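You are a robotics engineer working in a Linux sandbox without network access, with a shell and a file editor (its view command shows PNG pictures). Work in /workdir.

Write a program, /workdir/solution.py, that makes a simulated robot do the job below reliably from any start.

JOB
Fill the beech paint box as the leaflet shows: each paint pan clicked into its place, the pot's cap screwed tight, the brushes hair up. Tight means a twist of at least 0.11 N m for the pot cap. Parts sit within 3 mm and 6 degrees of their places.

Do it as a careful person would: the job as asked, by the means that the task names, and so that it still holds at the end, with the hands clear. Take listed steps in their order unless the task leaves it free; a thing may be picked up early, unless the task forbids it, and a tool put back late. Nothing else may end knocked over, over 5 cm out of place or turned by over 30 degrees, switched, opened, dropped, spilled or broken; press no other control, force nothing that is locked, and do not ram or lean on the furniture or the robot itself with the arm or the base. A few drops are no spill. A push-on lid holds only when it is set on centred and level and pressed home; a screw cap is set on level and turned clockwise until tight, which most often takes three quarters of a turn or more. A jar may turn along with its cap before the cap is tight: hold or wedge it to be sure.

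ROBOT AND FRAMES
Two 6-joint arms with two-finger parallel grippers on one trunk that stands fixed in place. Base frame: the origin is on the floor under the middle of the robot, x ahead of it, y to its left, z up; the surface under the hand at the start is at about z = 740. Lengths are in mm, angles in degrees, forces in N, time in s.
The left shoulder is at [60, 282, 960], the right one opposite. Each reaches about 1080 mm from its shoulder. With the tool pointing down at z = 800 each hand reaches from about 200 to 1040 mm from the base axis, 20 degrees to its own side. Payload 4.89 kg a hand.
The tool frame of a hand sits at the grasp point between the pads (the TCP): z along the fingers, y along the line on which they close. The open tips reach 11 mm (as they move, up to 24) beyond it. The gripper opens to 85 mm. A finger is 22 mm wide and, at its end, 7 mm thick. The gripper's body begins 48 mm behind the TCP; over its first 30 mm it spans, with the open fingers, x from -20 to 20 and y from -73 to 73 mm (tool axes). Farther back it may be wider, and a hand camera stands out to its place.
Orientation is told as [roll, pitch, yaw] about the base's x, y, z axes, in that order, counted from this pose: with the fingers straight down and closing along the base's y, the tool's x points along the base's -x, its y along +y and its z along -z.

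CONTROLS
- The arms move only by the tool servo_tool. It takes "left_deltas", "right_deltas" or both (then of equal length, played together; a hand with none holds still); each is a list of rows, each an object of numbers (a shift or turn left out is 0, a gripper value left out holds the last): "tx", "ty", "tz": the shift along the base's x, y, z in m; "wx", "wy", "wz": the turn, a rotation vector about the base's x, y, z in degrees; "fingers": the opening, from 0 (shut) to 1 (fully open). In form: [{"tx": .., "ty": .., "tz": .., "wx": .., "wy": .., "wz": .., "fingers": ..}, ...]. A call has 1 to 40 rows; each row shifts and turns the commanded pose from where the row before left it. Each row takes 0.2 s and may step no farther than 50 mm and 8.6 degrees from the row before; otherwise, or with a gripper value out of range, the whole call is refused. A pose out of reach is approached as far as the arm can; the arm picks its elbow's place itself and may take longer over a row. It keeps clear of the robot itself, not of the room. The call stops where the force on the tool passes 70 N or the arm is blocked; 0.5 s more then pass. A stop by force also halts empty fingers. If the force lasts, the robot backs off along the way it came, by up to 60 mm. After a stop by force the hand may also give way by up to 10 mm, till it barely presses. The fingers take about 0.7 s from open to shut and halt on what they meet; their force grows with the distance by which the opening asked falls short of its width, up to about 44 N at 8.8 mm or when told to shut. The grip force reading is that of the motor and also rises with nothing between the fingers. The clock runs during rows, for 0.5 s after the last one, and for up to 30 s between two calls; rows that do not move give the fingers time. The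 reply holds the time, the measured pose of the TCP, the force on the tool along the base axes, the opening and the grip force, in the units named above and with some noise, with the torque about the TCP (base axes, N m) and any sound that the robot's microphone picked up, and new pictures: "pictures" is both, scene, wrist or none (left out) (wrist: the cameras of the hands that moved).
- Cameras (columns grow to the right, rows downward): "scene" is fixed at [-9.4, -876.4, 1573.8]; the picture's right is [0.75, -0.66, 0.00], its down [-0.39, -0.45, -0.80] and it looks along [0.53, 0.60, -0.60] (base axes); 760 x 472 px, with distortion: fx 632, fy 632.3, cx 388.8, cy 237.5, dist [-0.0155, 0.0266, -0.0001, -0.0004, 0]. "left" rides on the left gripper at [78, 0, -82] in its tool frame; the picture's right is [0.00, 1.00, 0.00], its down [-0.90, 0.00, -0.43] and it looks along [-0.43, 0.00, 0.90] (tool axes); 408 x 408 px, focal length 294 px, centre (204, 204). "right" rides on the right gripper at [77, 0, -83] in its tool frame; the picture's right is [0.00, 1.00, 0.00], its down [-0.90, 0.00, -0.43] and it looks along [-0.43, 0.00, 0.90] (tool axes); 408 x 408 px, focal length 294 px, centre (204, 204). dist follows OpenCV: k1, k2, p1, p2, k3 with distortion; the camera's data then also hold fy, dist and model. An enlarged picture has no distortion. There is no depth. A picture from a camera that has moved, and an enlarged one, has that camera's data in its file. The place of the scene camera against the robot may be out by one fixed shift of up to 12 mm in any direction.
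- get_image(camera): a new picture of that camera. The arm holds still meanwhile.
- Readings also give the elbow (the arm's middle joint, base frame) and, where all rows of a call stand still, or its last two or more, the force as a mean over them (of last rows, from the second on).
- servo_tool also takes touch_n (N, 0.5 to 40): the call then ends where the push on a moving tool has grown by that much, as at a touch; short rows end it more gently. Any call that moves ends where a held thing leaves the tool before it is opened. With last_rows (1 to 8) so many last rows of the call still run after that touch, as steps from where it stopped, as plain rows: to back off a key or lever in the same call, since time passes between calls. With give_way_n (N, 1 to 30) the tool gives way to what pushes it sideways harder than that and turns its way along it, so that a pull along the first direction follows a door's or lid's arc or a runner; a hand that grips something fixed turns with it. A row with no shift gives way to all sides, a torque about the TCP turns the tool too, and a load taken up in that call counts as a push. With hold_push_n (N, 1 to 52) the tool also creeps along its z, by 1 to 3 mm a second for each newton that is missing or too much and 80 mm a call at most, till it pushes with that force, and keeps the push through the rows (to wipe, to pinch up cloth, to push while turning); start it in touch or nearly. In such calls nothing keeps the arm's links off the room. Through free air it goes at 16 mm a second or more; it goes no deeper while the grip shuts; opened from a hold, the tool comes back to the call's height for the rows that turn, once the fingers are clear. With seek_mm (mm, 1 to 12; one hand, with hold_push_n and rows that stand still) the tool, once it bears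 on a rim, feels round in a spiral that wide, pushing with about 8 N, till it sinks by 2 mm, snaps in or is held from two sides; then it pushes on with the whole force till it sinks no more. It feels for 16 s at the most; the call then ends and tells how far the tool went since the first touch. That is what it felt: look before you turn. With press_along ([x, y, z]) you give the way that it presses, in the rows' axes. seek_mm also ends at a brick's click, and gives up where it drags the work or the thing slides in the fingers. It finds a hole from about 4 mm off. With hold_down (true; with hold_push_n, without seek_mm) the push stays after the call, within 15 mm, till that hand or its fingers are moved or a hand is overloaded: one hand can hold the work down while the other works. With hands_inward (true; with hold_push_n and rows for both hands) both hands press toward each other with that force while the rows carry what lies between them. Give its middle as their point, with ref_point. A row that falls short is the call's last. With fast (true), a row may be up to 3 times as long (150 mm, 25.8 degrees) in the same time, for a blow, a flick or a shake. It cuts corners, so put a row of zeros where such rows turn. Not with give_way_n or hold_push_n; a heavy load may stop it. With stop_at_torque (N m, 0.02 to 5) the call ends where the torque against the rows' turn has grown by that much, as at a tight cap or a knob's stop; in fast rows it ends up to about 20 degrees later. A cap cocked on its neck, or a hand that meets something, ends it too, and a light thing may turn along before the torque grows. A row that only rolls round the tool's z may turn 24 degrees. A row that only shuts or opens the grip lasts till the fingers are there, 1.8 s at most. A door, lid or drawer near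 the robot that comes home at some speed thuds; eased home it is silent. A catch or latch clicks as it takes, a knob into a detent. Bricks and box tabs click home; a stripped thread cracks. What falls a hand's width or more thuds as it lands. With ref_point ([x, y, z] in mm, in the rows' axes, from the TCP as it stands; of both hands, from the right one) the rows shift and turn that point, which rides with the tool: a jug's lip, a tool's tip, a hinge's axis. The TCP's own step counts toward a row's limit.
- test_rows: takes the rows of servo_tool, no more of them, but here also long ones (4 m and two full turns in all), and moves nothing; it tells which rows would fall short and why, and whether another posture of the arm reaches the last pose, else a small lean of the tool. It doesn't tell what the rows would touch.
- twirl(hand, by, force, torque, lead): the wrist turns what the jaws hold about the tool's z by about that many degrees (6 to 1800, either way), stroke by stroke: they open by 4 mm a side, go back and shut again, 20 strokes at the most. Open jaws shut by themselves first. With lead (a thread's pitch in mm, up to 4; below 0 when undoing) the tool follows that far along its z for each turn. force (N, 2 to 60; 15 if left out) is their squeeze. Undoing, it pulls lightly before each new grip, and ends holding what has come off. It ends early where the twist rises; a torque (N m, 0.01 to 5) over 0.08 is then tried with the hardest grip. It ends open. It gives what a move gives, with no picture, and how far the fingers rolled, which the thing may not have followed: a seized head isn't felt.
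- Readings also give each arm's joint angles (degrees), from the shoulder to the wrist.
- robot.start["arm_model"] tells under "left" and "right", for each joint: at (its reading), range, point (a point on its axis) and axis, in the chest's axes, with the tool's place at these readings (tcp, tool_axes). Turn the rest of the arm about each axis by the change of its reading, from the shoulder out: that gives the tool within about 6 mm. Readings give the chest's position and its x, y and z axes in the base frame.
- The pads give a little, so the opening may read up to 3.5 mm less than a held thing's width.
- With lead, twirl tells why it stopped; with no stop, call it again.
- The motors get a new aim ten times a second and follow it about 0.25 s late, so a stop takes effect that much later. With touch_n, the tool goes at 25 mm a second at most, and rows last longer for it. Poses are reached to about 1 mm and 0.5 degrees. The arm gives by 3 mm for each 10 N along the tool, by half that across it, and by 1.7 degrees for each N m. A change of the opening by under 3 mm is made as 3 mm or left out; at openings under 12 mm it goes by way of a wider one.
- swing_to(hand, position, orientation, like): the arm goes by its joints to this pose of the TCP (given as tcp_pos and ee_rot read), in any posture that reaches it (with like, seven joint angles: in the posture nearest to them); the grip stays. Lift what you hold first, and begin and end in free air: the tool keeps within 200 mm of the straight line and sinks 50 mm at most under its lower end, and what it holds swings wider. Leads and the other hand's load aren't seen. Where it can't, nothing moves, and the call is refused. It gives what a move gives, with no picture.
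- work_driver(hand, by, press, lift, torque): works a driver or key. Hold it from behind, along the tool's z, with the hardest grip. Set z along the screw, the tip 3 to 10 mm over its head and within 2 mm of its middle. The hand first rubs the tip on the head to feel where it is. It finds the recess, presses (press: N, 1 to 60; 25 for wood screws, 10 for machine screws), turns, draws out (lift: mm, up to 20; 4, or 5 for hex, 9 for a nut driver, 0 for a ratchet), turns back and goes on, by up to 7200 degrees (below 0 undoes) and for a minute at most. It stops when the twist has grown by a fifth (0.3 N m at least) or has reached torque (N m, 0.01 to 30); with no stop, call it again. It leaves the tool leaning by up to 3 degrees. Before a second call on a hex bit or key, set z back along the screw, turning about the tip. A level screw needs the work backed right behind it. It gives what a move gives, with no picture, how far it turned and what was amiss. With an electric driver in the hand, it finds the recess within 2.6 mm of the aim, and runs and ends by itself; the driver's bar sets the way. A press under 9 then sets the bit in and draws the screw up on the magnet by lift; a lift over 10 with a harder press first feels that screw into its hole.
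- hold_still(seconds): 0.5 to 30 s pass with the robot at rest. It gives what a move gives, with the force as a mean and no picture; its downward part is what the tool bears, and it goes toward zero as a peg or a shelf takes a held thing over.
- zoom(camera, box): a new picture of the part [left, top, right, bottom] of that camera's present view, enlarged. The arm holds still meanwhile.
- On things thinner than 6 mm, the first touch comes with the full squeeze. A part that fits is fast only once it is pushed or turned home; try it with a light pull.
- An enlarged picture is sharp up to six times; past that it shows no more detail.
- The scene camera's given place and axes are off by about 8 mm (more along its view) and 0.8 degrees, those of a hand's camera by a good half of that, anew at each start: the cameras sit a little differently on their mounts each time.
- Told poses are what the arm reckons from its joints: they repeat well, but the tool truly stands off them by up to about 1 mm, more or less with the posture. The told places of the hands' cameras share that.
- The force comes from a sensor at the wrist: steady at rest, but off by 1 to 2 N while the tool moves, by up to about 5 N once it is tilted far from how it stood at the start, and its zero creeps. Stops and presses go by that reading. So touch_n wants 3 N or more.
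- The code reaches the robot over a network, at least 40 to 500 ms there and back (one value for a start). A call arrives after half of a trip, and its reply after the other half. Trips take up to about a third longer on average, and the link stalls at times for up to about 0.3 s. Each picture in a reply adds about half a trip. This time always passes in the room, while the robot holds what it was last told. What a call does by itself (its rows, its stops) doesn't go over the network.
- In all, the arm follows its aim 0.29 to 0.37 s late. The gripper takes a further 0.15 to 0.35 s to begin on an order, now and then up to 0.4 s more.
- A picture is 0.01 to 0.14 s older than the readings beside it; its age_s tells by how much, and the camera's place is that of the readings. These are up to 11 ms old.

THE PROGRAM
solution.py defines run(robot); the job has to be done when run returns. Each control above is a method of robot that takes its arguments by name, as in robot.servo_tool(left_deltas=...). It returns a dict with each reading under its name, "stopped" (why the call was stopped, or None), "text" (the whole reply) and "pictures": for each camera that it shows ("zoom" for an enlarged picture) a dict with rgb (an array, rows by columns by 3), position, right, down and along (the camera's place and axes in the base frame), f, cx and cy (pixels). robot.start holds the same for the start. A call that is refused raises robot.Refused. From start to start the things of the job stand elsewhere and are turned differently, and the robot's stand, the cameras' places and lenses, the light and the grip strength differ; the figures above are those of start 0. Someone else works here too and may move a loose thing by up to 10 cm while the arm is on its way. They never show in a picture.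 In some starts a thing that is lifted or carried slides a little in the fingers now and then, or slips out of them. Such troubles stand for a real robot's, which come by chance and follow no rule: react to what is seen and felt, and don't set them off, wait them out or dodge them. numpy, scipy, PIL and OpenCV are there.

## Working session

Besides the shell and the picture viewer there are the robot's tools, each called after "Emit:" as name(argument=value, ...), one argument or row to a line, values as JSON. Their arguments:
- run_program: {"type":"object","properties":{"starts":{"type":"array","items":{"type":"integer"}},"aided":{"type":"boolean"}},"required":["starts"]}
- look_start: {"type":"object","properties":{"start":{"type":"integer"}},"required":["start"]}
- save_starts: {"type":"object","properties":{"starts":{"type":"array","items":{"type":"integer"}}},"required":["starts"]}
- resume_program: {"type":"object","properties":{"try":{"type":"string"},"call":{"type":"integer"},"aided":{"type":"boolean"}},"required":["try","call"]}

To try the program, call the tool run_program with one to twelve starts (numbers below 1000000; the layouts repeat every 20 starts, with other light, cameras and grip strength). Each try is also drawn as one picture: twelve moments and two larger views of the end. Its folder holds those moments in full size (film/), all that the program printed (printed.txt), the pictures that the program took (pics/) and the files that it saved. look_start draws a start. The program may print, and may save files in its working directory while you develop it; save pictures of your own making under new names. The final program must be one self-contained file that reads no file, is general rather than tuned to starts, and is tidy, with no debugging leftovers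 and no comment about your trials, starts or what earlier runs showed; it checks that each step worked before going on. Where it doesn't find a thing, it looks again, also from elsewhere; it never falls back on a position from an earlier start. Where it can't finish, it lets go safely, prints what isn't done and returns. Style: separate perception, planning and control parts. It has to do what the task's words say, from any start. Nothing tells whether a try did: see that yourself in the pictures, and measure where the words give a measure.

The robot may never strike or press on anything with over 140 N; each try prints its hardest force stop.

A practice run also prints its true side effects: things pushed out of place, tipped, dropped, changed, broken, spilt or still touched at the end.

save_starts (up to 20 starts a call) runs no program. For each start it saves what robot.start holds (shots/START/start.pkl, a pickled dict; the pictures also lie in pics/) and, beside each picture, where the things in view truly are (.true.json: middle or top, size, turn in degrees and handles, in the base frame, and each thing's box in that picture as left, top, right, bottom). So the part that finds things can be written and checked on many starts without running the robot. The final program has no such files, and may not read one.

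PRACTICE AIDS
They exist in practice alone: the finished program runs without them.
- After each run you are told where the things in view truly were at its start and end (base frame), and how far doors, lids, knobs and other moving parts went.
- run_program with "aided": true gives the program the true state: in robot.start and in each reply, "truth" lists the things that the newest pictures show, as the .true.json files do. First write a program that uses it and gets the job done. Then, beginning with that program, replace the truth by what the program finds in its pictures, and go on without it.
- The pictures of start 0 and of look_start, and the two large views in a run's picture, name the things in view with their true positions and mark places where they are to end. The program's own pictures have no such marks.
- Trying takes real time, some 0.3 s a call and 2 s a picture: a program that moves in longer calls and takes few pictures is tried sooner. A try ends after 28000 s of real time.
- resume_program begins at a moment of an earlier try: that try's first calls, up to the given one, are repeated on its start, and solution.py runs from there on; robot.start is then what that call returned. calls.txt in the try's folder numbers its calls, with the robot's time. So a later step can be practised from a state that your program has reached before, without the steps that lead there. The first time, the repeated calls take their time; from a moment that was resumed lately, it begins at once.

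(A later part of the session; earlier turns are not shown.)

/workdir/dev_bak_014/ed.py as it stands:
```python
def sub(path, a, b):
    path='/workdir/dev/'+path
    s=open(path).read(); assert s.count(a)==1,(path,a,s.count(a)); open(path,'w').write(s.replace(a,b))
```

```bash
cd /workdir; ls; ls dev | head -100; wc -l dev/p*.py; cat dev/build.sh; cat dev/ed.py
```

```text
__pycache__
dev
dev_bak_014
dev_bak_027
pics
runs
shots
solution.py
start0
viz
_res.py
base.py
boxfit.pkl
build.sh
clean.py
cols.pkl
debug.py
e.py
ed.py
exp1.py
exp2.py
exp3.py
exp4.py
exp5.py
exp6.py
exp7.py
exp8.py
exp9.py
eye0.pkl
fitbox.py
kin.py
lib.py
mont.py
old1
ortho.py
p0_geometry.py
p1_shapes.py
p2_perception.py
p3_scene.py
p4_planning.py
p5_control.py
p6_job.py
resume.py
show.py
sides.pkl
solution_v026.py
t1.py
t10.py
t11.py
t12.py
t13.py
t14.py
t15.py
t16.py
t17.py
t18.py
t19.py
t2.py
t20.py
t21.py
t22.py
t23.py
t24.py
t25.py
t26.py
t27.py
t28.py
t29.py
t3.py
t30.py
t31.py
t32.py
t33.py
t4.py
t40.py
t41.py
t42.py
t5.py
t50.py
t51.py
t52.py
t53.py
t54.py
t55.py
t56.py
t57.py
t6.py
t60.py
t61.py
t62.py
t63.py
t64.py
t65.py
t66.py
t67.py
t68.py
t7.py
t70.py
t71.py
t72.py
t73.py
t74.py
t75.py
t76.py
t8.py
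t80.py
t81.py
t82.py
t83.py
t84.py
   254 dev/p0_geometry.py
   252 dev/p1_shapes.py
   324 dev/p2_perception.py
   354 dev/p3_scene.py
   552 dev/p4_planning.py
   413 dev/p5_control.py
   422 dev/p6_job.py
  2571 total
#!/bin/bash
# build.sh [extra files...]: concatenates the parts (and extras) into solution.py
cd /workdir; cat dev/p[0-9]_*.py "$@" > solution.py; python3 -m py_compile solution.py && wc -l solution.py
def sub(path, a, b):
    path=path if path.startswith('/') else '/workdir/dev/'+path
    s=open(path).read(); assert s.count(a)==1,(path,a,s.count(a)); open(path,'w').write(s.replace(a,b))
```

```bash
cd /workdir; grep -n "centr\(e(\|ing\|ed\)\|def drag\|in_pocket\|\.drag(" dev/p*.py
```

```text
dev/p0_geometry.py:206:    def centre(self):
dev/p1_shapes.py:191:    def in_pocket(self, thing, pose):
dev/p1_shapes.py:197:    def centred(self, pan):
dev/p4_planning.py:330:        play = 2.2 if self.world.in_pocket(self.thing, pose) else 11 if home else 7
dev/p4_planning.py:421:    def drags(self):
dev/p4_planning.py:436:    def centring(self):
dev/p4_planning.py:442:        return next(iter(self.ranked(pose, grips, [self.world.centred(self.thing)], False)), None)
dev/p4_planning.py:449:                or world.in_pocket(self.thing, source):
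dev/p6_job.py:43:        """Measures the thing, now centred between the pads, while it still lies on its support."""
dev/p6_job.py:120:            if self.world.in_pocket(thing, thing.pose):
dev/p6_job.py:121:                self.centre(thing)
dev/p6_job.py:124:                self.drag(thing, transfer)
dev/p6_job.py:157:    def drag(self, thing, transfer):
dev/p6_job.py:170:    def centre(self, pan):
dev/p6_job.py:173:            transfer = self.approach(pan, Planner.centring)
dev/p6_job.py:175:            goal = self.world.centred(pan)
dev/p6_job.py:180:            self.drag(pan, replace(transfer, goal=goal))
```

```bash
cd /workdir; cat dev/p6_job.py
```

```text
NUDGE = 5.0     # how far the box may slide when a thing is worked into it


class Gauge:
    """Measures from close by: the thing to be taken, the thing held, and its place in the box."""

    def __init__(self, world):
        self.world = world
        self.middle = None      # where the held thing seemed to be in the hand when it was taken,
        self.support = 0.0      # and how well that was borne out

    def lying(self, arm, thing):
        """Measures the thing, which has to lie about where it was seen."""
        shape, pose = thing.shape, thing.pose
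        if abs(shape.lowest(pose) - arm.table) < 2.5:
            pose = shape.lowered(pose, arm.table)
        middle = shape.middle(pose)
        poses = [swivelled(pose, middle, Z * turn * 80 / shape.radius)
                 for turn in (0, -1, 1, -2, 2)]
        picture = arm.look(middle, 2 * shape.radius + 30)
        upright = tilt_of(pose) < 1 or shape.slender
        spread = (5, 5, 0.5, 0.3, 0.3, 6) if upright else (5, 5, 1, 3, 3, 6)
        seen = sighting(picture, shape, poses, 7, spread, self.world.screens(thing), 0.5)
        log('lying', thing.name, round(seen.quality, 2), P6(inverse(pose) @ seen.pose))
        if seen.quality < 0.4 or not has_its_colour([picture], self.world, thing, seen.pose):
            raise lose(thing, "it is not where it was")
        thing.pose = seen.pose if upright else shape.settled(seen.pose)

    def close_up(self, arm):
        """A picture of the held thing, and its fit there; it can only lie off along the pads."""
        shape, pose = arm.thing.shape, arm.thing.pose
        picture = arm.look(shape.middle(pose), 2 * shape.radius + 35)
        closing, screens = arm.pose[:3, 1], self.world.screens(arm.thing)
        up = pose[:3, :3] @ arm.source[2, :3]
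        return picture, fit(
            [picture], shape, search(picture, shape, [arm.thing.pose], 4, 0.35, screens)[1],
            (0.7, 0.5, 0.35), (3, 0.01, 0.02, 0.01, 0.1, 0.01), screens, arm.thing.pose,
            np.c_[np.cross(closing, up), closing, up])

    def grip(self, arm, thing, grasp):
        """Measures the thing, now centred between the pads, while it still lies on its support."""
        closing = arm.pose[:3, 1]
        pose = swivelled(thing.pose, grasp[:3, 3], turn_between(grasp[:3, 1], closing))
        arm.source = shifted(pose, closing * (
            (arm.pose[:3, 3] - grasp[:3, 3]) @ closing + arm.eye.middle))
        arm.hold(thing, arm.source)
        _, result = self.close_up(arm)
        log('grip', round(result.support, 2), round(result.length), P6(inverse(thing.pose) @ result.pose), P6(inverse(arm.pose) @ result.pose))
        self.middle = thing.shape.middle(inverse(arm.pose) @ result.pose)
        self.support = result.support
        if result.support > 0.3:
            arm.hold(thing, result.pose)

    def box(self, arm, pictures):
        """Measures the box, which has to stand about where it was seen."""
        world = self.world

        def fitted(pose):
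            result = fit(pictures, BOX, pose, (2, 1, 0.5), (10, 10, 0.8, 0.15, 0.15, 4),
                         world.parts(), level((*pose[:2, 3], arm.table), yaw_of(pose)))
            return replace(result, tolerance=0.8)

        seen = fitted(world.box)
        if seen.support < 0.85:
            poses = [world.box @ turned(Z * yaw) for yaw in (0, -2, 2, -4, 4)]
            pose = search(pictures[0], BOX, poses, 12, 1.5, world.parts())[1]
            seen = max(seen, fitted(pose), key=attrgetter("support"))
        log('box', round(seen.support, 2), round(seen.length), P6(inverse(world.box) @ seen.pose))
        if seen.support < 0.68:
            world.box_doubt = 110.0
            raise Trouble("the box is not where it was")
        world.move_box(seen.pose)

    def over_seat(self, arm, trusting):
        """Measures the box, and checks that the held thing still sits in the fingers as it did."""
        shape, (near, result) = arm.thing.shape, self.close_up(arm)
        slide = norm(shape.middle(result.pose) - apply(arm.pose, self.middle))
        log('load', round(result.support, 2), round(slide, 2), P6(inverse(arm.thing.pose) @ result.pose))
        self.box(arm, [arm.look(), near])
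        if not trusting and (slide > (2.0 if shape.slender else 0.8)
                             or result.support < 0.5 * self.support):
            raise Trouble("it slid in the fingers")

    def seated(self, arm, thing):
        """Measures the thing in its place, where it has to be."""
        world, shape = self.world, thing.shape
        if world.box_doubt:
            self.box(arm, [arm.look()])
        home = world.home(thing, thing.pose)
        result = fit([arm.look(shape.middle(home), 2 * shape.radius + 25)], shape, home,
                     (1.5, 1, 0.7), (3, 3, 0.3, 1, 1, 2), world.screens(thing))
        log('seated', round(result.support, 2), round(result.length), P6(inverse(home) @ result.pose), np.array(world.off_home(thing, result.pose)))
        top = Z * shape.size[2]
        thing.pose = shifted(home, (apply(result.pose, top) - apply(home, top)) * [1, 1, 0])
        if result.support < 0.5 or not world.on_seat(thing, result.pose):
            raise lose(thing, "it does not sit in its place")


class Handler:
    """Takes things up, puts them in their places and fastens them."""

    def __init__(self, world, mover):
        self.world, self.mover, self.gauge = world, mover, Gauge(world)

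    def planner(self, thing):
        return Planner(self.world, self.mover.arms, thing)

    def height(self, thing):
        return self.world.off_home(thing, thing.pose)[1]

    def advance(self, thing, afresh):
        """Takes the thing into its place, or a step nearer to it."""
        arm = None
        if self.world.in_hole(thing, thing.pose):
            self.straighten(thing)
        elif not self.world.on_seat(thing, thing.pose):
            thing.fast = False
            if self.world.in_pocket(thing, thing.pose):
                self.centre(thing)
            transfer = self.approach(thing, partial(Planner.carry, afresh=afresh))
            if not transfer.width:
                self.drag(thing, transfer)
                thing.lost = True
                return
            arm = self.take(thing, transfer)
            arm.rise(HOVER)
            if not transfer.home:
                self.set_down(arm, transfer.goal)
                return
            self.put_home(arm, transfer.goal, trusting=afresh)
        elif thing.shape is CAP and not thing.fast:
            arm = self.take(thing, self.approach(thing, Planner.regrip))
            self.screw(arm)
            arm.let_go()
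        if thing.shape is PAN and not thing.fast:
            arm = self.press(thing)
        if arm and not thing.shape.slender:
            self.gauge.seated(arm, thing)
        thing.done = True

    def approach(self, thing, plan):
        """Brings a hand over the thing as planned, and measures the thing from there."""
        for _ in range(4):
            transfer, expected = plan(self.planner(thing)), thing.pose
            if transfer is None:
                raise lose(thing, "no hand can get at it")
            log('plan', thing.name, transfer.arm.side, transfer.home, P6(transfer.hold), round(transfer.width), thing.shape.middle(transfer.goal))
            self.mover.send(transfer.arm, shifted(expected @ transfer.hold, Z * HOVER),
                            transfer.opening if transfer.width else 0)
            self.gauge.lying(transfer.arm, thing)
            if apart(expected, thing.pose) < 3:
                return transfer
        raise lose(thing, "it does not keep its place")

    def drag(self, thing, transfer):
        """Draws the thing along to its goal under the shut fingers."""
        arm, middle = transfer.arm, thing.shape.middle(thing.pose)
        way = (thing.shape.middle(transfer.goal) - middle) * [1, 1, 0]
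        turn = rotvec(transfer.goal @ inverse(thing.pose)) * Z
        arm.go(shifted(thing.pose @ transfer.hold, Z * (HOVER - 10)))
        arm.feel_down(HOVER + 20, step=5)
        brief(arm, 'drag from')
        arm.play(line(arm.pose, shifted(swivelled(arm.pose, middle, turn), way), 4), hold_push_n=3)
        brief(arm, 'drag to')
        arm.rise(HOVER)
        thing.pose = transfer.goal

    def centre(self, pan):
        """Draws a pan in the pot's pocket to its middle, where the fingers fit in beside it."""
        for _ in range(4):
            transfer = self.approach(pan, Planner.centring)
            self.gauge.box(transfer.arm, [transfer.arm.look()])
            goal = self.world.centred(pan)
            miss = inverse(goal) @ pan.pose
            log('off centre', P6(miss))
            if abs(miss[0, 3]) < 0.6 and abs(miss[1, 3]) < 2 and norm(rotvec(miss)) < 2:
                return
            self.drag(pan, replace(transfer, goal=goal))

    def take(self, thing, transfer):
        """Shuts the fingers on the thing; if that fails, the hand comes up again."""
        arm, shape, grasp = transfer.arm, thing.shape, thing.pose @ transfer.hold
        aim = grasp @ frame(-Y * arm.eye.middle)
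        arm.go(shifted(aim, Z * (HOVER - 10)))
        if arm.feel(aim, step=5):
            brief(arm, 'met')
            arm.barred.append(grasp)
            arm.go(shifted(grasp, Z * HOVER))
            raise lose(thing, "the fingers met something")
        arm.fingers(0)
        brief(arm, 'gripped')
        narrower = transfer.width - arm.gap
        on_its_side = shape is ERASER and transfer.width < 20 and 2.6 < narrower < 5
        if -2 < narrower < 4.5 and not on_its_side:
            self.gauge.grip(arm, thing, grasp)
            return arm
        arm.fingers(transfer.opening)
        arm.rise(HOVER)
        if on_its_side:
            thing.pose = shape.lowered(swivelled(
                thing.pose, shape.middle(thing.pose), thing.pose[:3, 0] * 90), arm.table)
            raise Trouble("it lies on its side")
        raise lose(thing, "the fingers did not get hold of it")

    def set_down(self, arm, pose):
        """Sets the held thing down at this pose."""
        thing = arm.thing
        self.mover.send(arm, shifted(pose @ inverse(arm.held), Z * HOVER))
        self.lower_and_let_go(arm)
        thing.lost = abs(thing.pose[2, 3] - pose[2, 3]) > 6
        thing.pose = shifted(pose, (thing.pose - pose)[:3, 3] * [1, 1, 0])

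    def lower_and_let_go(self, arm):
        arm.feel_down(arm.thing.shape.lowest(arm.thing.pose) - self.world.table + 8, step=4)
        brief(arm, 'set down')
        arm.let_go()

    def put_back(self, arm):
        """Frees the hand: the thing goes back where it came from or else straight down."""
        world, thing = self.world, arm.thing
        try:
            if thing.base and world.on_seat(thing, thing.pose):
                arm.let_go()
            else:
                arm.rise(max(0, HOVER - self.height(thing)))
                self.set_down(arm, self.planner(thing).put_back(arm))
        except Trouble:
            thing.lost = True
            if arm.thing:
                self.lower_and_let_go(arm)

    def line_up(self, arm, trusting):
        """Brings the held thing to a little above its seat, always from straight above."""
        world, thing = self.world, arm.thing
        for _ in range(3):
            goal = shifted(world.home(thing, thing.pose), Z * (thing.depth + 4))
            pose = goal @ inverse(arm.held)
            if norm(rotvec(pose @ inverse(arm.pose))) < 0.7:
                pose = shifted(arm.pose, (goal - thing.pose)[:3, 3])
            above = shifted(pose, 6 * Z)
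            arm.move(line(arm.pose, above, LOADED_STEP) + [above] + line(above, pose, 3))
            self.gauge.over_seat(arm, trusting)
            miss = inverse(world.home(thing, thing.pose)) @ thing.pose
            log('miss', P6(miss))
            if norm(miss[:2, 3]) < (0.7 if thing.shape.slender else 0.45) \
                    and norm(rotvec(miss)) < 1.5:
                return

    def insert(self, arm, trusting):
        """Lowers the held thing into its seat; on the rim, it feels round for the way in."""
        thing = arm.thing
        for _ in range(3):
            self.line_up(arm, trusting)
            arm.feel_down(thing.depth + 12)
            brief(arm, f'touch at {self.height(thing):.1f} {(inverse(self.world.home(thing, thing.pose)) @ thing.pose)[:2, 3]}')
            if self.height(thing) > thing.entered:
                arm.feel_down(thing.depth + 12, force=10)
                brief(arm, f'firmer {self.height(thing):.1f}')
            if self.height(thing) > thing.depth - 1.2 and self.height(thing) > thing.entered:
                self.world.box_doubt = NUDGE
                arm.feel_round()
                brief(arm, f'sought {self.height(thing):.1f}')
            if self.height(thing) < thing.entered:
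                return
            arm.rise(thing.depth + 8 - self.height(thing))
        raise Trouble("it does not go in")

    def put_home(self, arm, goal, trusting):
        thing = arm.thing
        self.mover.send(arm, shifted(goal @ inverse(arm.held), Z * HOVER))
        self.gauge.over_seat(arm, trusting)
        arm.heard = ""
        self.insert(arm, trusting)
        if thing.shape is PAN:
            if "snap" not in arm.heard:
                arm.feel_down(25, 24, 2)
                brief(arm, f'press {self.height(thing):.1f}')
            thing.fast = "snap" in arm.heard
        if thing.shape is CAP:
            self.screw(arm)
        arm.let_go()

    def straighten(self, brush):
        """Shuts the fingers for a moment on a brush that leans in its hole."""
        if self.world.on_seat(brush, brush.pose):
            return
        transfer = self.planner(brush).righting()
        if transfer is None:
            raise Trouble("no hand can get at it")
        arm = transfer.arm
        log('righting', arm.side, P6(transfer.hold), brush.pose[:3, 2], (transfer.goal @ transfer.hold)[:3, 1])
        self.mover.send(arm, transfer.goal @ transfer.hold @ frame(-Z * HOVER), transfer.opening)
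        self.gauge.box(arm, [arm.look()])
        if not arm.feel(self.world.home(brush) @ transfer.hold @ frame(-Y * arm.eye.middle)):
            arm.fingers(0)
            brief(arm, 'righted')
        arm.let_go()
        brush.pose = self.world.home(brush)

    def press(self, pan):
        """Presses a pan that lies in its slot home with the shut fingers."""
        arm = self.approach(pan, Planner.press).arm
        arm.heard = ""
        for _ in range(2):
            if "snap" not in arm.heard:
                arm.feel_down(HOVER + 14, step=5)
                brief(arm, 'on top')
                arm.push_down(50)
        arm.rise(HOVER - 15)
        pan.fast = True
        return arm

    def screw(self, arm):
        """Turns the held cap clockwise, stroke by stroke, until it is down and tight."""
        cap, self.world.box_doubt = arm.thing, NUDGE
        for _ in range(8):
            if self.twist(arm, free_roll(self.world, arm, cap, -6), 6, 0.12):
                if self.height(cap) > 2.2:
                    self.twist(arm, free_roll(self.world, arm, cap, 6)[:30], 4, 0.5)
                    continue
                if self.twist(arm, free_roll(self.world, arm, cap, -1.5)[:14], 12, 0.2):
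                    cap.fast = True
                    return
            self.change_grip(arm)
        raise lose(cap, "it does not get tight")

    def twist(self, arm, poses, push, torque):
        """Turns through the poses under a push; tells whether the twist grew to the torque."""
        arm.play(poses, hold_push_n=push, stop_at_torque=torque)
        brief(arm, f'stroke {len(poses)} j6 {arm.joints[5]:.0f} h {self.height(arm.thing):.1f}')
        return bool(poses) and "torque" in arm.stopped

    def change_grip(self, arm):
        """Opens the fingers, turns the hand back as far as it goes and takes the cap again."""
        cap, pose, gap = arm.thing, arm.pose, arm.gap
        arm.thing = None
        arm.fingers(gap + 9)
        arm.rise(4)
        arm.move(free_roll(self.world, arm, cap, 8))
        arm.rise(pose[2, 3] - arm.pose[2, 3])
        arm.fingers(0)
        brief(arm, 'regripped')
        if abs(arm.gap - gap) > 3:
            arm.fingers(gap + 9)
            arm.rise(HOVER)
            raise lose(cap, "the fingers did not get hold of it")
        arm.hold(cap, cap.pose)


class Job:
    """The leaflet's steps in their order, each checked and, if need be, tried again."""

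    def __init__(self, robot):
        self.world = World(things_in_order())
        self.mover = Mover(self.world, [Arm(robot, side) for side in ("left", "right")])
        self.scout, self.handler = Scout(self.world, self.mover), Handler(self.world, self.mover)

    def free_hands(self):
        for arm in self.mover.arms:
            if arm.thing:
                self.handler.put_back(arm)

    def fill_in(self, thing):
        """Works on the thing until it is in its place; after each trouble it looks again."""
        troubles, shaken = 0, False
        for arm in self.mover.arms:
            arm.barred.clear()
        for _ in range(16):
            try:
                if shaken:
                    self.free_hands()
                    self.scout.check_box()
                    if troubles % 4 == 0:
                        self.scout.take_stock()
                    thing.lost = thing.lost or troubles > 1
                if thing.lost:
                    self.scout.find(thing)
                afresh, shaken = shaken and troubles % 3 == 0, False
                self.handler.advance(thing, afresh)
                if thing.done and thing.shape.slender:
                    self.scout.inspect([thing])
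            except Trouble as trouble:
                print(f"The {thing.name}: {trouble}.")
                log('TROUBLE', thing.name, trouble)
                troubles, shaken = troubles + trouble.weight, True
            if thing.done or troubles > 9:
                break
        insist(self.free_hands)

    def fill_box(self):
        things = self.world.things
        insist(self.scout.survey)
        for _ in range(3):
            for thing in things:
                TAG[0] = thing.name
                if not thing.done and (thing.base is None or thing.base.done):
                    self.fill_in(thing)
            insist(partial(self.scout.inspect, [thing for thing in things if thing.done]))
            if all(thing.done for thing in things):
                break

    def finish(self):
        try:
            insist(self.free_hands)
            for arm in self.mover.busy_first():
                insist(partial(self.mover.park, arm))
        except Trouble as trouble:
            print(f"The hands could not be parked, as {trouble}.")
        undone = [thing.name for thing in self.world.things if not thing.done]
        print("Not done: " + ", ".join(undone) if undone else "The paint box is filled.")


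def run(robot):
    job = Job(robot)
    try:
        job.fill_box()
    except Trouble as trouble:
        print(f"Stopped, as {trouble}.")
    finally:
        job.finish()
```

```bash
cd /workdir; cat dev/p4_planning.py
```

```text
# ======================================================================================
# Planning
# ======================================================================================

class Kinematics:
    """One arm's joints, from the model that the robot tells."""

    def __init__(self, start, side):
        model = start["arm_model"][side]
        chest = frame(start["chest position"], np.array(start["chest axes"]).T)
        self.live = np.array([np.any(axis) for axis in model["axis"]])
        self.zero = np.array(model["at"])[self.live]
        self.low, self.high = np.array(model["range"])[self.live].T
        self.points = apply(chest, model["point"])[self.live]
        self.axes = unit(np.array(model["axis"])[self.live] @ chest[:3, :3].T)
        tool_axes = Rotation.from_matrix(np.array(model["tool_axes"]).T).as_matrix()
        self.tool = chest @ frame(model["tcp"], tool_axes)

    def forward(self, joints):
        """The tool's pose, and a point on each joint's axis with its direction."""
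        turn, shift = np.eye(3), np.zeros(3)
        points, axes = np.empty((6, 3)), np.empty((6, 3))
        for i, angle in enumerate(joints - self.zero):
            points[i], axes[i] = turn @ self.points[i] + shift, turn @ self.axes[i]
            turn = turn @ rot(self.axes[i] * angle)
            shift = points[i] - turn @ self.points[i]
        return frame(shift, turn) @ self.tool, points, axes

    def follow(self, pose, joints):
        """The joint angles for a pose, carried on from nearby ones; None if out of reach."""
        joints = joints.copy()
        for _ in range(40):
            tool, points, axes = self.forward(joints)
            error = np.r_[(pose[:3, 3] - tool[:3, 3]) / 300,
                          np.radians(rotvec(pose[:3, :3] @ tool[:3, :3].T))]
            if np.abs(error).max() < 5e-4:
                return joints
            jacobian = np.r_[np.cross(axes, tool[:3, 3] - points).T / 300, axes.T]
            step = np.degrees(np.linalg.solve(jacobian.T @ jacobian + 1e-5 * np.eye(6),
                                              jacobian.T @ error))
            joints += step * min(1.0, 25 / np.abs(step).max())
            joints[2] = max(joints[2], self.low[2])
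        return None

    def solve(self, pose):
        """The joint angles for a pose in the arm's usual posture; None if out of reach."""
        joints = self.zero.copy()
        tool = self.forward(joints)[0]
        heading = rotvec(self.roll_between(tool, pose))[2]
        joints[5] += heading * np.sign(self.axes[5] @ self.tool[:3, 2])
        joints = self.follow(pose, joints)
        if joints is None:
            return None
        joints[5] = (joints[5] + 180) % 360 - 180
        return joints

    @staticmethod
    def roll_between(a, b):
        """The part of the turn from pose a to pose b that is a roll about the tool's z."""
        local = a[:3, :3].T @ b[:3, :3]
        roll = np.arctan2(local[1, 0] - local[0, 1], local[0, 0] + local[1, 1])
        return rot(Z * np.degrees(roll))

    def slack(self, joints):
        """How far the joints stay from their ends and from a straight elbow or wrist.

        At some rolls the gripper meets the forearm before the wrist is fully bent.
        """
        if joints is None:
            return -np.inf
        ends = np.minimum(joints - self.low, self.high - joints)
        bend = np.interp(joints[5] % 180, (12, 26, 78, 130), (168, 146, 146, 168))
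        return min(ends.min(), joints[2] - 12, joints[4] - 12, 168 - joints[4],
                   3 * (bend - joints[4]))


def skin_of(corners, spacing):
    """Points all over the block that holds these corners."""
    spans = list(zip(corners.min(0), corners.max(0)))
    points = block(*[np.linspace(a, b, int(np.ceil((b - a) / spacing)) + 1) for a, b in spans])
    return points[(np.isclose(points, corners.min(0)) | np.isclose(points, corners.max(0))).any(1)]


@lru_cache(None)
def hand_skin(gap):
    """Points all over the hand, each with the distance that it has to keep from other things."""
    solids = hand_shape(gap).solids
    tips = np.vstack([skin_of(solid.corners, 6) for solid in solids[:4]])
    rest = np.vstack([skin_of(solid.corners, 12) for solid in solids[4:]]
                     + [skin_of(corners, 12) for corners in WRIST]
                     + [lathe(*[(40, z) for z in range(-170, -94, 15)], count=16)])
    return np.vstack([tips, rest]), np.r_[np.full(len(tips), 1.0), np.full(len(rest), 5.0)]


def arm_points(kinematics, joints):
    """Points along the wrist and the forearm, which are some 55 mm thick around them."""
    tool, points, _ = kinematics.forward(joints)
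    spine = [apply(tool, -170 * Z), apply(tool, -242 * Z), points[4], points[3], points[2]]
    return np.vstack([np.linspace(a, b, 4) for a, b in zip(spine, spine[1:])])


def arm_bodies(kinematics, joints, gap, margin):
    """The whole arm, as something to keep clear of."""
    tool, points, _ = kinematics.forward(joints)
    spine = [apply(tool, -140 * Z), apply(tool, -242 * Z), *points[4:0:-1]]
    ball = unit(block(*[(-1, 0, 1)] * 3))
    links = [Solid(np.vstack([a + radius * ball, b + radius * ball]))
             for a, b, radius in zip(spine, spine[1:], (50, 62, 62, 65, 80))]
    wrist = [Solid(apply(tool, corners)) for corners in WRIST]
    return [(Shape("arm", links + wrist), frame(), margin), (hand_shape(round(gap)), tool, margin)]


def room_for(world, kinematics, pose, joints, gap, bodies, load=None):
    """The room left around the arm, the hand and its load (points in the tool frame)."""
    points, margins = hand_skin(round(gap))
    if load is not None:
        points, margins = np.vstack([points, load]), np.r_[margins, np.ones(len(load))]
    links = arm_points(kinematics, joints)
    return world.room(np.vstack([apply(pose, points), links]),
                      np.r_[margins, np.full(len(links), 58.0)], bodies)


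def reachable(world, arm, pose, gap, bodies, rise=0.0):
    """The joints and the room at a pose that the arm can take, and rise or back off from."""
    kinematics, joints = arm.kinematics, arm.kinematics.solve(pose)
    if kinematics.slack(joints) < 9 or any(alike(pose, other, 65, 12) for other in arm.barred):
        return None
    aways = [shifted(pose, way * part) for way in (Z, -pose[:3, 2])
             for part in (rise / 3, rise) if rise]
    if any(kinematics.slack(kinematics.follow(away, joints)) < 7 for away in aways[1::2]):
        return None
    room = min(room_for(world, kinematics, each, joints, gap, bodies + arm.neighbour)
               for each in (pose, *aways))
    return (joints, room) if room > 0 else None


def outreach(arm, point):
    """How far the point lies over on the other arm's side."""
    return max(0.0, -point[1] if arm.side == "left" else point[1])


# ---- Paths -------------------------------------------------------------------------------

EMPTY_STEP, LOADED_STEP, ROW_TURN = 45.0, 28.0, 8.0
CLEARANCE = 12.0


def line(start, end, step=EMPTY_STEP):
    """Poses from after the start up to the end, each within a row of the one before."""
    shift, turn = end[:3, 3] - start[:3, 3], rotvec(end @ inverse(start))
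    count = max(1, int(np.ceil(max(norm(shift) / step, norm(turn) / ROW_TURN))))
    return [frame(start[:3, 3] + shift * part, rot(turn * part) @ start[:3, :3])
            for part in np.arange(1, count + 1) / count]


def crossing(kinematics, corners, ends, joints, step):
    """Poses along the corners, turning from one end to the other as the joints would."""
    lengths = np.r_[0, np.cumsum(norm(np.diff(corners, axis=0)) + 1e-6)]
    turns = [kinematics.forward(angles)[0][:3, :3] for angles in np.linspace(*joints, 13)]
    turns[0], turns[-1] = (end[:3, :3] for end in ends)
    swept = np.r_[0, np.cumsum([norm(rotvec(b @ a.T)) + 1e-6 for a, b in zip(turns, turns[1:])])]
    count = int(np.ceil(max(lengths[-1] / step, swept[-1] / ROW_TURN)))
    shares = np.arange(1, count + 1) / count
    rotations = Slerp(swept / swept[-1], Rotation.from_matrix(turns))(shares).as_matrix()
    places = np.array([np.interp(shares * lengths[-1], lengths, axis) for axis in corners.T]).T
    return [frame(place, rotation) for place, rotation in zip(places, rotations)]


def routes(world, kinematics, ends, joints, step):
    """Paths up, across and down to the end; the lowest and straightest come first."""
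    a, b = (pose[:3, 3] for pose in ends)
    back = min(a[0], b[0], world.leaflet[0, 3] if world.leaflet is not None else np.inf)
    detours = [[]] + [[(max(420, back - extra), y) for y in ys] for extra in (0, 90, 200)
                      for ys in ([(a[1] + b[1]) / 2], [a[1], b[1]])]
    choices = product((0, 30, 70, 130, 200), enumerate(detours))
    for lift, (_, detour) in sorted(choices, key=lambda choice: choice[0] + 35 * choice[1][0]):
        height = min(a[2], b[2]) + lift
        tops = [shifted(pose, Z * max(0, height - pose[2, 3])) for pose in ends]
        corners = np.array([tops[0][:3, 3], *[(x, y, height) for x, y in detour], tops[1][:3, 3]])
        path = crossing(kinematics, corners, ends, joints, step)
        if height > a[2] + 1:
            path = line(ends[0], tops[0], step) + [tops[0]] + path
        if height > b[2] + 1:
            path = path + [tops[1]] + line(tops[1], ends[1], step)
        yield path


def plan_path(world, kinematics, start, joints, end, gap, bodies, load=None):
    """The first route that keeps clear of everything; only near a tight end may it come closer."""
    def room(pose, angles):
        return room_for(world, kinematics, pose, angles, gap, bodies, load)

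    def needed(pose):
        return min(CLEARANCE, at_first + apart(pose, start) / 5, at_last + apart(pose, end) / 5)

    def is_clear(path):
        angles = joints
        for before, pose in zip([start, *path], path):
            angles = kinematics.follow(pose, angles)
            if kinematics.slack(angles) < min(3, kinematics.slack(joints) - 10):
                return False
            if any(room(each, angles) < needed(each) for each in line(before, pose, 23)):
                return False
        return True

    last = kinematics.solve(end)
    if kinematics.slack(last) < 3:
        return None
    at_first, at_last = room(start, joints) - 2, max(-1, room(end, last) - 2)
    step = EMPTY_STEP if load is None else LOADED_STEP
    return next(filter(is_clear, routes(world, kinematics, (start, end), (joints, last), step)),
                None)


def free_roll(world, arm, cap, step):
    """Poses that turn the hand about the cap's axis, as far as the wrist and the room allow."""
    poses, joints, bodies = [], arm.joints, world.obstacles(cap, cap.base)
    for count in range(1, 80):
        pose = swivelled(arm.pose, cap.pose[:3, 3], Z * step * count)
        joints = arm.kinematics.follow(pose, joints)
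        if arm.kinematics.slack(joints) < 4 or \
                room_for(world, arm.kinematics, pose, joints, arm.gap, bodies) < 0:
            break
        poses.append(pose)
    return poses


# ---- Grasps ------------------------------------------------------------------------------

HOVER = 50.0


def styles(leans, asides=(0,), floors=(2.5,)):
    """Groups of (lean, shift aside, finger tips' height above the thing's bottom), best first."""
    return [sorted({(lean * a, aside * b, floor) for a, b in product((1, -1), (1, -1))})
            for floor, aside, lean in product(floors, asides, leans)]


PLAIN_STYLES = styles((0, 9))
LEANING_STYLES = styles((18, 28))
AWKWARD_STYLES = styles((0, 9, 18, 28), (0, 6), (2.2, 5, 7, 13))
BRUSH_STYLES = styles((18, 27, 36), floors=(-5, 2))
LYING_BRUSH_STYLES = styles((0, 18, 35), (0, 18, 34), (2, 4))


@dataclass
class Transfer:
    """One way to carry a thing: the arm, the tool's pose in the thing's frame, and the goal."""
    arm: object
    hold: np.ndarray
    width: float
    opening: float
    goal: np.ndarray
    home: bool


def closing_axes(shape, ups):
    """The directions along which the jaws can hold the thing with either of these sides up."""
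    if abs(ups[0] @ ups[1]) < 0.5:
        axes = [np.cross(*ups)]
    elif ups[0][2] and not shape.period:
        axes = [rot(Z * yaw) @ X for yaw in range(0, 180, 30)]
    else:
        axes = [axis for axis in np.eye(3) if axis @ ups[0] == 0 and axis @ shape.size < 60]
    return [sign * axis for axis in axes for sign in (1, -1)]


@lru_cache(None)
def flank(shape, closing):
    """The points of the shape that a pad closing along this direction can touch."""
    solid = shape.solids[0]
    points = block(*map(np.arange, solid.corners.min(0) + 0.3, solid.corners.max(0)))
    points = points[solid.distance(points) < 0]
    return points[points @ closing > (points @ closing).max() - 0.6]


def holds(shape, ups, place_floor, style):
    """The tool's poses in the thing's frame that suit both its sides up, with the widths held."""
    lean, aside, pick_floor = style
    point = shape.centre if shape.grasp is None else shape.grasp
    tips_over = ups[0] @ ups[1] < 0.5 and not shape.slender
    for closing in closing_axes(shape, ups):
        along = rot(closing * lean) @ -unit(ups[0] + ups[1])
        if shape.slender and abs(along[2]) > 0.6:
            continue
        across, options = np.cross(closing, along), []
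        for shift in range(-12, 13, 2) if tips_over else [aside]:
            tip = point + across * shift
            tip += along * min(8.0, *[
                (tip @ up - shape.bottom(up) - 11 * abs(across @ up) - floor) / -(along @ up)
                for up, floor in zip(ups, (pick_floor, place_floor))])
            touched = flank(shape, tuple(closing.round(3))) - tip
            touched = touched[(touched @ along < 0) & (abs(touched @ across) < 11)]
            options.append((len(touched), tip, touched))
        count, tip, touched = max(options, key=first)
        if count and norm(np.ptp(touched, axis=0)) > 5:
            width = np.ptp(shape.corners @ closing)
            yield frame(tip - along * tip_reach(width), np.c_[across, closing, along]), width


class Planner:
    """Chooses the arm and the hold for the next thing to be done with a thing."""

    def __init__(self, world, arms, thing):
        self.world, self.arms, self.thing = world, arms, thing
        self.others, self.known = world.obstacles(thing), {}

    def once(self, question, arm, tool, gap):
        """The answer to a question about a pose of the hand; it is worked out only once."""
        key = question, arm, round(gap), *np.round(tool[:3] * [100, 100, 100, 3]).ravel()
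            self.known[key] = question(arm, tool, gap)

    def joints(self, arm, tool, gap):
        found = reachable(self.world, arm, tool, gap, self.others, HOVER)
        return found and found[0]

    def box_in_view(self, arm, tool, gap):
        """The length of the box's edges that the camera sees from a little above this pose."""
        view = arm.wide.seen_from(shifted(tool, Z * (self.thing.depth + 15)), gap)
        bodies = [view.hand, *self.world.parts(self.thing)]
        return visible_edges(view, BOX, self.world.box, bodies)[3].sum()

    def ranked(self, pose, grips, goals, home):
        """The transfers that these holds allow, the handiest and best seen first."""
        options, shape, screens = [], self.thing.shape, self.world.screens(self.thing)
        play = 2.2 if self.world.in_pocket(self.thing, pose) else 11 if home else 7
        for arm, (hold, width), goal in product(self.arms, grips, goals):
            if home and (goal @ hold @ arm.eye.mount)[2, 2] > -0.5:
                continue
            transfer = Transfer(arm, hold, width, width + play, goal, home)
            pick = self.once(self.joints, arm, pose @ hold, transfer.opening)
            if pick is None:
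                continue
            place = self.once(self.joints, arm, goal @ hold, width + shape.spare)
            if place is None:
                continue
            view = self.once(self.box_in_view, arm, goal @ hold, width) if home else np.inf
            unseen = hidden((pose @ hold @ arm.eye.mount)[:3, 3],
                            apply(pose, shape.face), screens).mean()
            slack = min(map(arm.kinematics.slack, (pick, place)))
            cost = (abs(pick - place).max() + abs(pick - arm.joints).max() / 2
                    + 8 * max(0, 30 - slack) + outreach(arm, pose[:3, 3]) / 2 - 80 * arm.busy
                    + max(0, 350 - view) + 400 * unseen + 8 * abs(width - shape.size[1]))
            options.append((cost, transfer))
        return [transfer for _, transfer in sorted(options, key=first)]

    def has_path(self, pose, transfer):
        arm = transfer.arm
        start, end = (shifted(each @ transfer.hold, Z * HOVER) for each in (pose, transfer.goal))
        load = apply(inverse(transfer.hold), skin_of(self.thing.shape.corners, 12))
        return plan_path(self.world, arm.kinematics, start, arm.kinematics.solve(start), end,
                         transfer.width, self.others + arm.neighbour, load) is not None

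    def transfers(self, pose, goals, floor, groups, home):
        """The best few for each group of styles; a standing brush is taken from any side."""
        shape, ups = self.thing.shape, [upward(pose)]
        if shape.slender and ups[0][2]:
            ups = [rot(Z * yaw) @ X for yaw in range(0, 360, 20)]
        for group in groups:
            grips = [grip for up, style in product(ups, group)
                     for grip in holds(shape, (up, upward(goals[0])), floor, style)]
            yield from self.ranked(pose, grips, goals, home)[:4]

    def homeward(self, pose, groups):
        """The transfers from this pose into the thing's place."""
        thing, home = self.thing, self.world.home(self.thing)
        goals = [home @ turned(Z * yaw) for yaw in range(0, 360, thing.shape.period or 20)]
        if thing.shape.slender:
            return self.transfers(pose, goals, 0, BRUSH_STYLES, True)
        if tilt_of(pose) > 1:
            return iter(())
        return self.transfers(pose, goals, 5.5 if thing.base else thing.depth + 1.7, groups, True)

    def free_places(self, xs, ys, bodies):
        """Those of these places on the table that have room around them."""
        world, reach = self.world, self.thing.shape.radius + 45
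        around = np.vstack([circle(radius, 8, count=16) for radius in np.linspace(0, reach, 5)])
        return [place for place in block(xs, ys, [world.table]) if world.on_table(place, reach)
                and world.distances(around + place, bodies).min() > 6]

    def next_up(self, pose):
        """The side to have up after a quarter turn toward the way that it is taken home."""
        return X if self.thing.shape.slender or upward(pose)[2] < -0.5 else Z

    def rests(self, place, up):
        return [self.thing.shape.resting(up, place, yaw) for yaw in range(0, 360, 30)]

    def leads_on(self, pose, place):
        """Whether the next step would be easy from this pose at that place."""
        up = self.next_up(pose)
        if up @ upward(pose) > 0.5:
            return any(self.homeward(pose, PLAIN_STYLES))
        return any(self.transfers(pose, self.rests(place, up), 2.2, PLAIN_STYLES, False))

    def relays(self, up):
        """The transfers to a free place that both arms reach, to lie there with this side up."""
        shape, pose = self.thing.shape, self.thing.pose
        if shape.slender and upward(pose)[2]:
            return
        places = self.free_places(range(380, 700, 30), range(-330, 331, 30), self.others)
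        places.sort(key=lambda place: norm(place - pose[:3, 3]) + abs(place[1])
                    + 1.5 * norm(place - self.world.box[:3, 3]))
        for place in places[:36:6]:
            goals = [goal for goal in self.rests(place, up) if self.leads_on(goal, place)]
            if goals:
                groups = LYING_BRUSH_STYLES if shape.slender else AWKWARD_STYLES
                yield from self.transfers(pose, goals, 2.2, groups, False)

    def carry(self, afresh=False):
        """Straight home if that is easy; else, or to start afresh, by way of a free place."""
        pose = self.thing.pose
        direct, relays = self.homeward(pose, PLAIN_STYLES), self.relays(self.next_up(pose))
        ways = chain(*((relays, direct) if afresh else (direct, relays)),
                     self.homeward(pose, LEANING_STYLES), self.relays(upward(pose)))
        return next(chain(filter(partial(self.has_path, pose), ways), self.drags()), None)

    def drags(self):
        """Ways to draw a hemmed-in thing toward more room, with shut fingers on its top."""
        shape, pose = self.thing.shape, self.thing.pose
        outline = apply(pose, skin_of(shape.corners, 8))
        top = outline[:, 2] = apply(pose, shape.corners)[:, 2].max()
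        way = max(circle(35, 0, count=24), key=lambda way: sum(
            self.world.distances(outline + way * part, self.others).mean()
            for part in (0.2, 0.5, 1)))
        for ahead, lean in product((0, 6), (0, 15, 30)):
            tip = np.r_[shape.middle(pose)[:2], top + 6] + unit(way) * ahead
            tools = [frame(tip, rot(np.cross(Z, unit(way)) * lean))
                     @ hand_pose(Z * tip_reach(0), yaw=yaw) for yaw in range(0, 360, 30)]
            yield from self.ranked(pose, [(inverse(pose) @ tool, 0) for tool in tools],
                                   [shifted(pose, way)], False)

    def centring(self):
        """A pose of the shut fingers over a pan in the pot's pocket, in line with it."""
        pose = self.thing.pose
        above = PAN.middle(pose) + Z * (tip_reach(0) + 20)
        yaw = np.degrees(np.arctan2(pose[1, 1], pose[0, 1]))
        grips = [(inverse(pose) @ hand_pose(above, yaw=yaw + turn), 0) for turn in (0, 180)]
        return next(iter(self.ranked(pose, grips, [self.world.centred(self.thing)], False)), None)

    def put_back(self, arm):
        """Where the held thing came from or, if the box is in the way, the nearest free place."""
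        world, shape, source = self.world, self.thing.shape, arm.source
        bodies, middle = self.others + [(BOX, world.box, world.box_doubt)], shape.middle(source)
        if world.box_doubt and world.distances(middle[None] + 30 * Z, bodies[-1:]) < 30 \
                or world.in_pocket(self.thing, source):
            places = self.free_places(range(380, 800, 30), range(-480, 481, 30), bodies)
            for place in sorted(places, key=lambda place: norm(place - middle)):
                pose = shape.lowered(shifted(source, place - middle), world.table)
                if reachable(world, arm, shifted(pose @ inverse(arm.held), 5 * Z), OPEN,
                             bodies, HOVER):
                    return pose
        return source

    def regrip(self):
        """A hold on the thing where it stands."""
        pose = self.thing.pose
        return next(self.transfers(pose, [pose], 5.5, PLAIN_STYLES, False), None)

    def righting(self):
        """A wide hold on a brush as it should stand, with the jaws closing against its lean."""
        home = self.world.home(self.thing)
        lean = unit((inverse(home) @ self.thing.pose)[:3, 2] * [1, 1, 0])
        for aside in (0, 20, -20, 35, -35, 50, -50):
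            ups = [rot(Z * (way + aside)) @ lean for way in (90, -90)]
            grips = [(hold, width + 10) for up, style in product(ups, chain(*BRUSH_STYLES))
                     for hold, width in holds(self.thing.shape, (up, Z), 0, style)]
            for transfer in self.ranked(home, grips, [home], True):
                return transfer
        return None

    def press(self):
        """A pose of the shut fingers just above the thing."""
        pose, above = self.thing.pose, self.thing.shape.size[2] + tip_reach(0) + 6
        grips = [(hand_pose(Z * above, yaw=yaw), 0) for yaw in range(0, 360, 90)]
        return next(iter(self.ranked(pose, grips, [pose], False)), None)


# ---- Viewpoints --------------------------------------------------------------------------

def hand_pose(position, roll=0.0, pitch=0.0, yaw=0.0):
    turn = Rotation.from_euler("xyz", [roll, pitch, yaw], degrees=True).as_matrix()
    return frame(position, turn @ FINGERS_DOWN)


def viewpoints(world, arm, target, distance):
    """Safe poses, with their joints, that have the target a little above the picture's middle."""
    bodies, found = world.obstacles(), []
    for roll, pitch, yaw in product((-20, 0, 20), (0, 25, 42), range(-140, 141, 35)):
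        pose = turned(Z * yaw) @ hand_pose((0, 0, 0), roll, pitch)
        pose = shifted(pose, target - apply(pose @ arm.eye.mount, unit(Z - 0.12 * Y) * distance))
        reach = reachable(world, arm, pose, OPEN, bodies)
        if reach and reach[1] > 20:
            found.append((pose, reach[0]))
    return found


def spread_out(arm, options, count, difference):
    """That many of the viewpoints: the nearest one, and those most unlike the ones before."""
    chosen = sorted(options, key=lambda option: abs(option[1] - arm.joints).max())[:1]
    while 0 < len(chosen) < min(count, len(options)):
        chosen.append(max(options, key=lambda option: min(
            difference(option, other) for other in chosen)))
    return chosen


def calibration_viewpoints(world, arm, count):
    """Poses over the box that are turned far from each other, in the order of the wrist's roll."""
    def difference(a, b):
        return min(90, norm(rotvec(a[0] @ inverse(b[0])))) \
            + 2 * angle_between(a[0][:3, 2], b[0][:3, 2])

    chosen = spread_out(arm, viewpoints(world, arm, BOX.middle(world.box), 310), count, difference)
    return [pose for pose, _ in sorted(chosen, key=lambda option: option[1][5])]


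def stereo_viewpoints(world, arms, target, distance):
    """An arm, and up to three poses from which it sees the target from different sides."""
    def difference(a, b):
        return min(45, angle_between(a[0][:3, :3] @ sight, b[0][:3, :3] @ sight)) \
            - abs(a[1] - b[1]).max() / 20

    options = []
    for arm in arms:
        sight = arm.eye.mount[:3, 2]
        views = spread_out(arm, viewpoints(world, arm, target, distance), 3, difference)
        worth = sum(difference(*pair) for pair in combinations(views, 2)) \
            + 25 * arm.busy - outreach(arm, target) / 6
        options.append((worth + 100 * len(views), arm, [pose for pose, _ in views]))
    return max(options, key=first)[1:]


USUAL_STOPS = ((590, 450, 25), (590, 150, 25), (690, 150, 0), (690, 450, 0))
OTHER_STOPS = ((510, 560, 25), (510, 250, 25), (510, 40, 25),
               (780, 40, 0), (780, 300, 0), (720, 560, 0))


def overview_poses(side, stops):
    """High poses, given as x, y and pitch, from which a hand sees its half of the table."""
    sign = 1 if side == "left" else -1
    return [hand_pose((x, sign * y, 1045), pitch=pitch) for x, y, pitch in stops]


def parking_pose(side):
    return hand_pose((400, 480 if side == "left" else -480, 1020))


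def parked_bodies(arm):
    return arm_bodies(arm.kinematics, arm.kinematics.solve(parking_pose(arm.side)), OPEN, 40.0)
```

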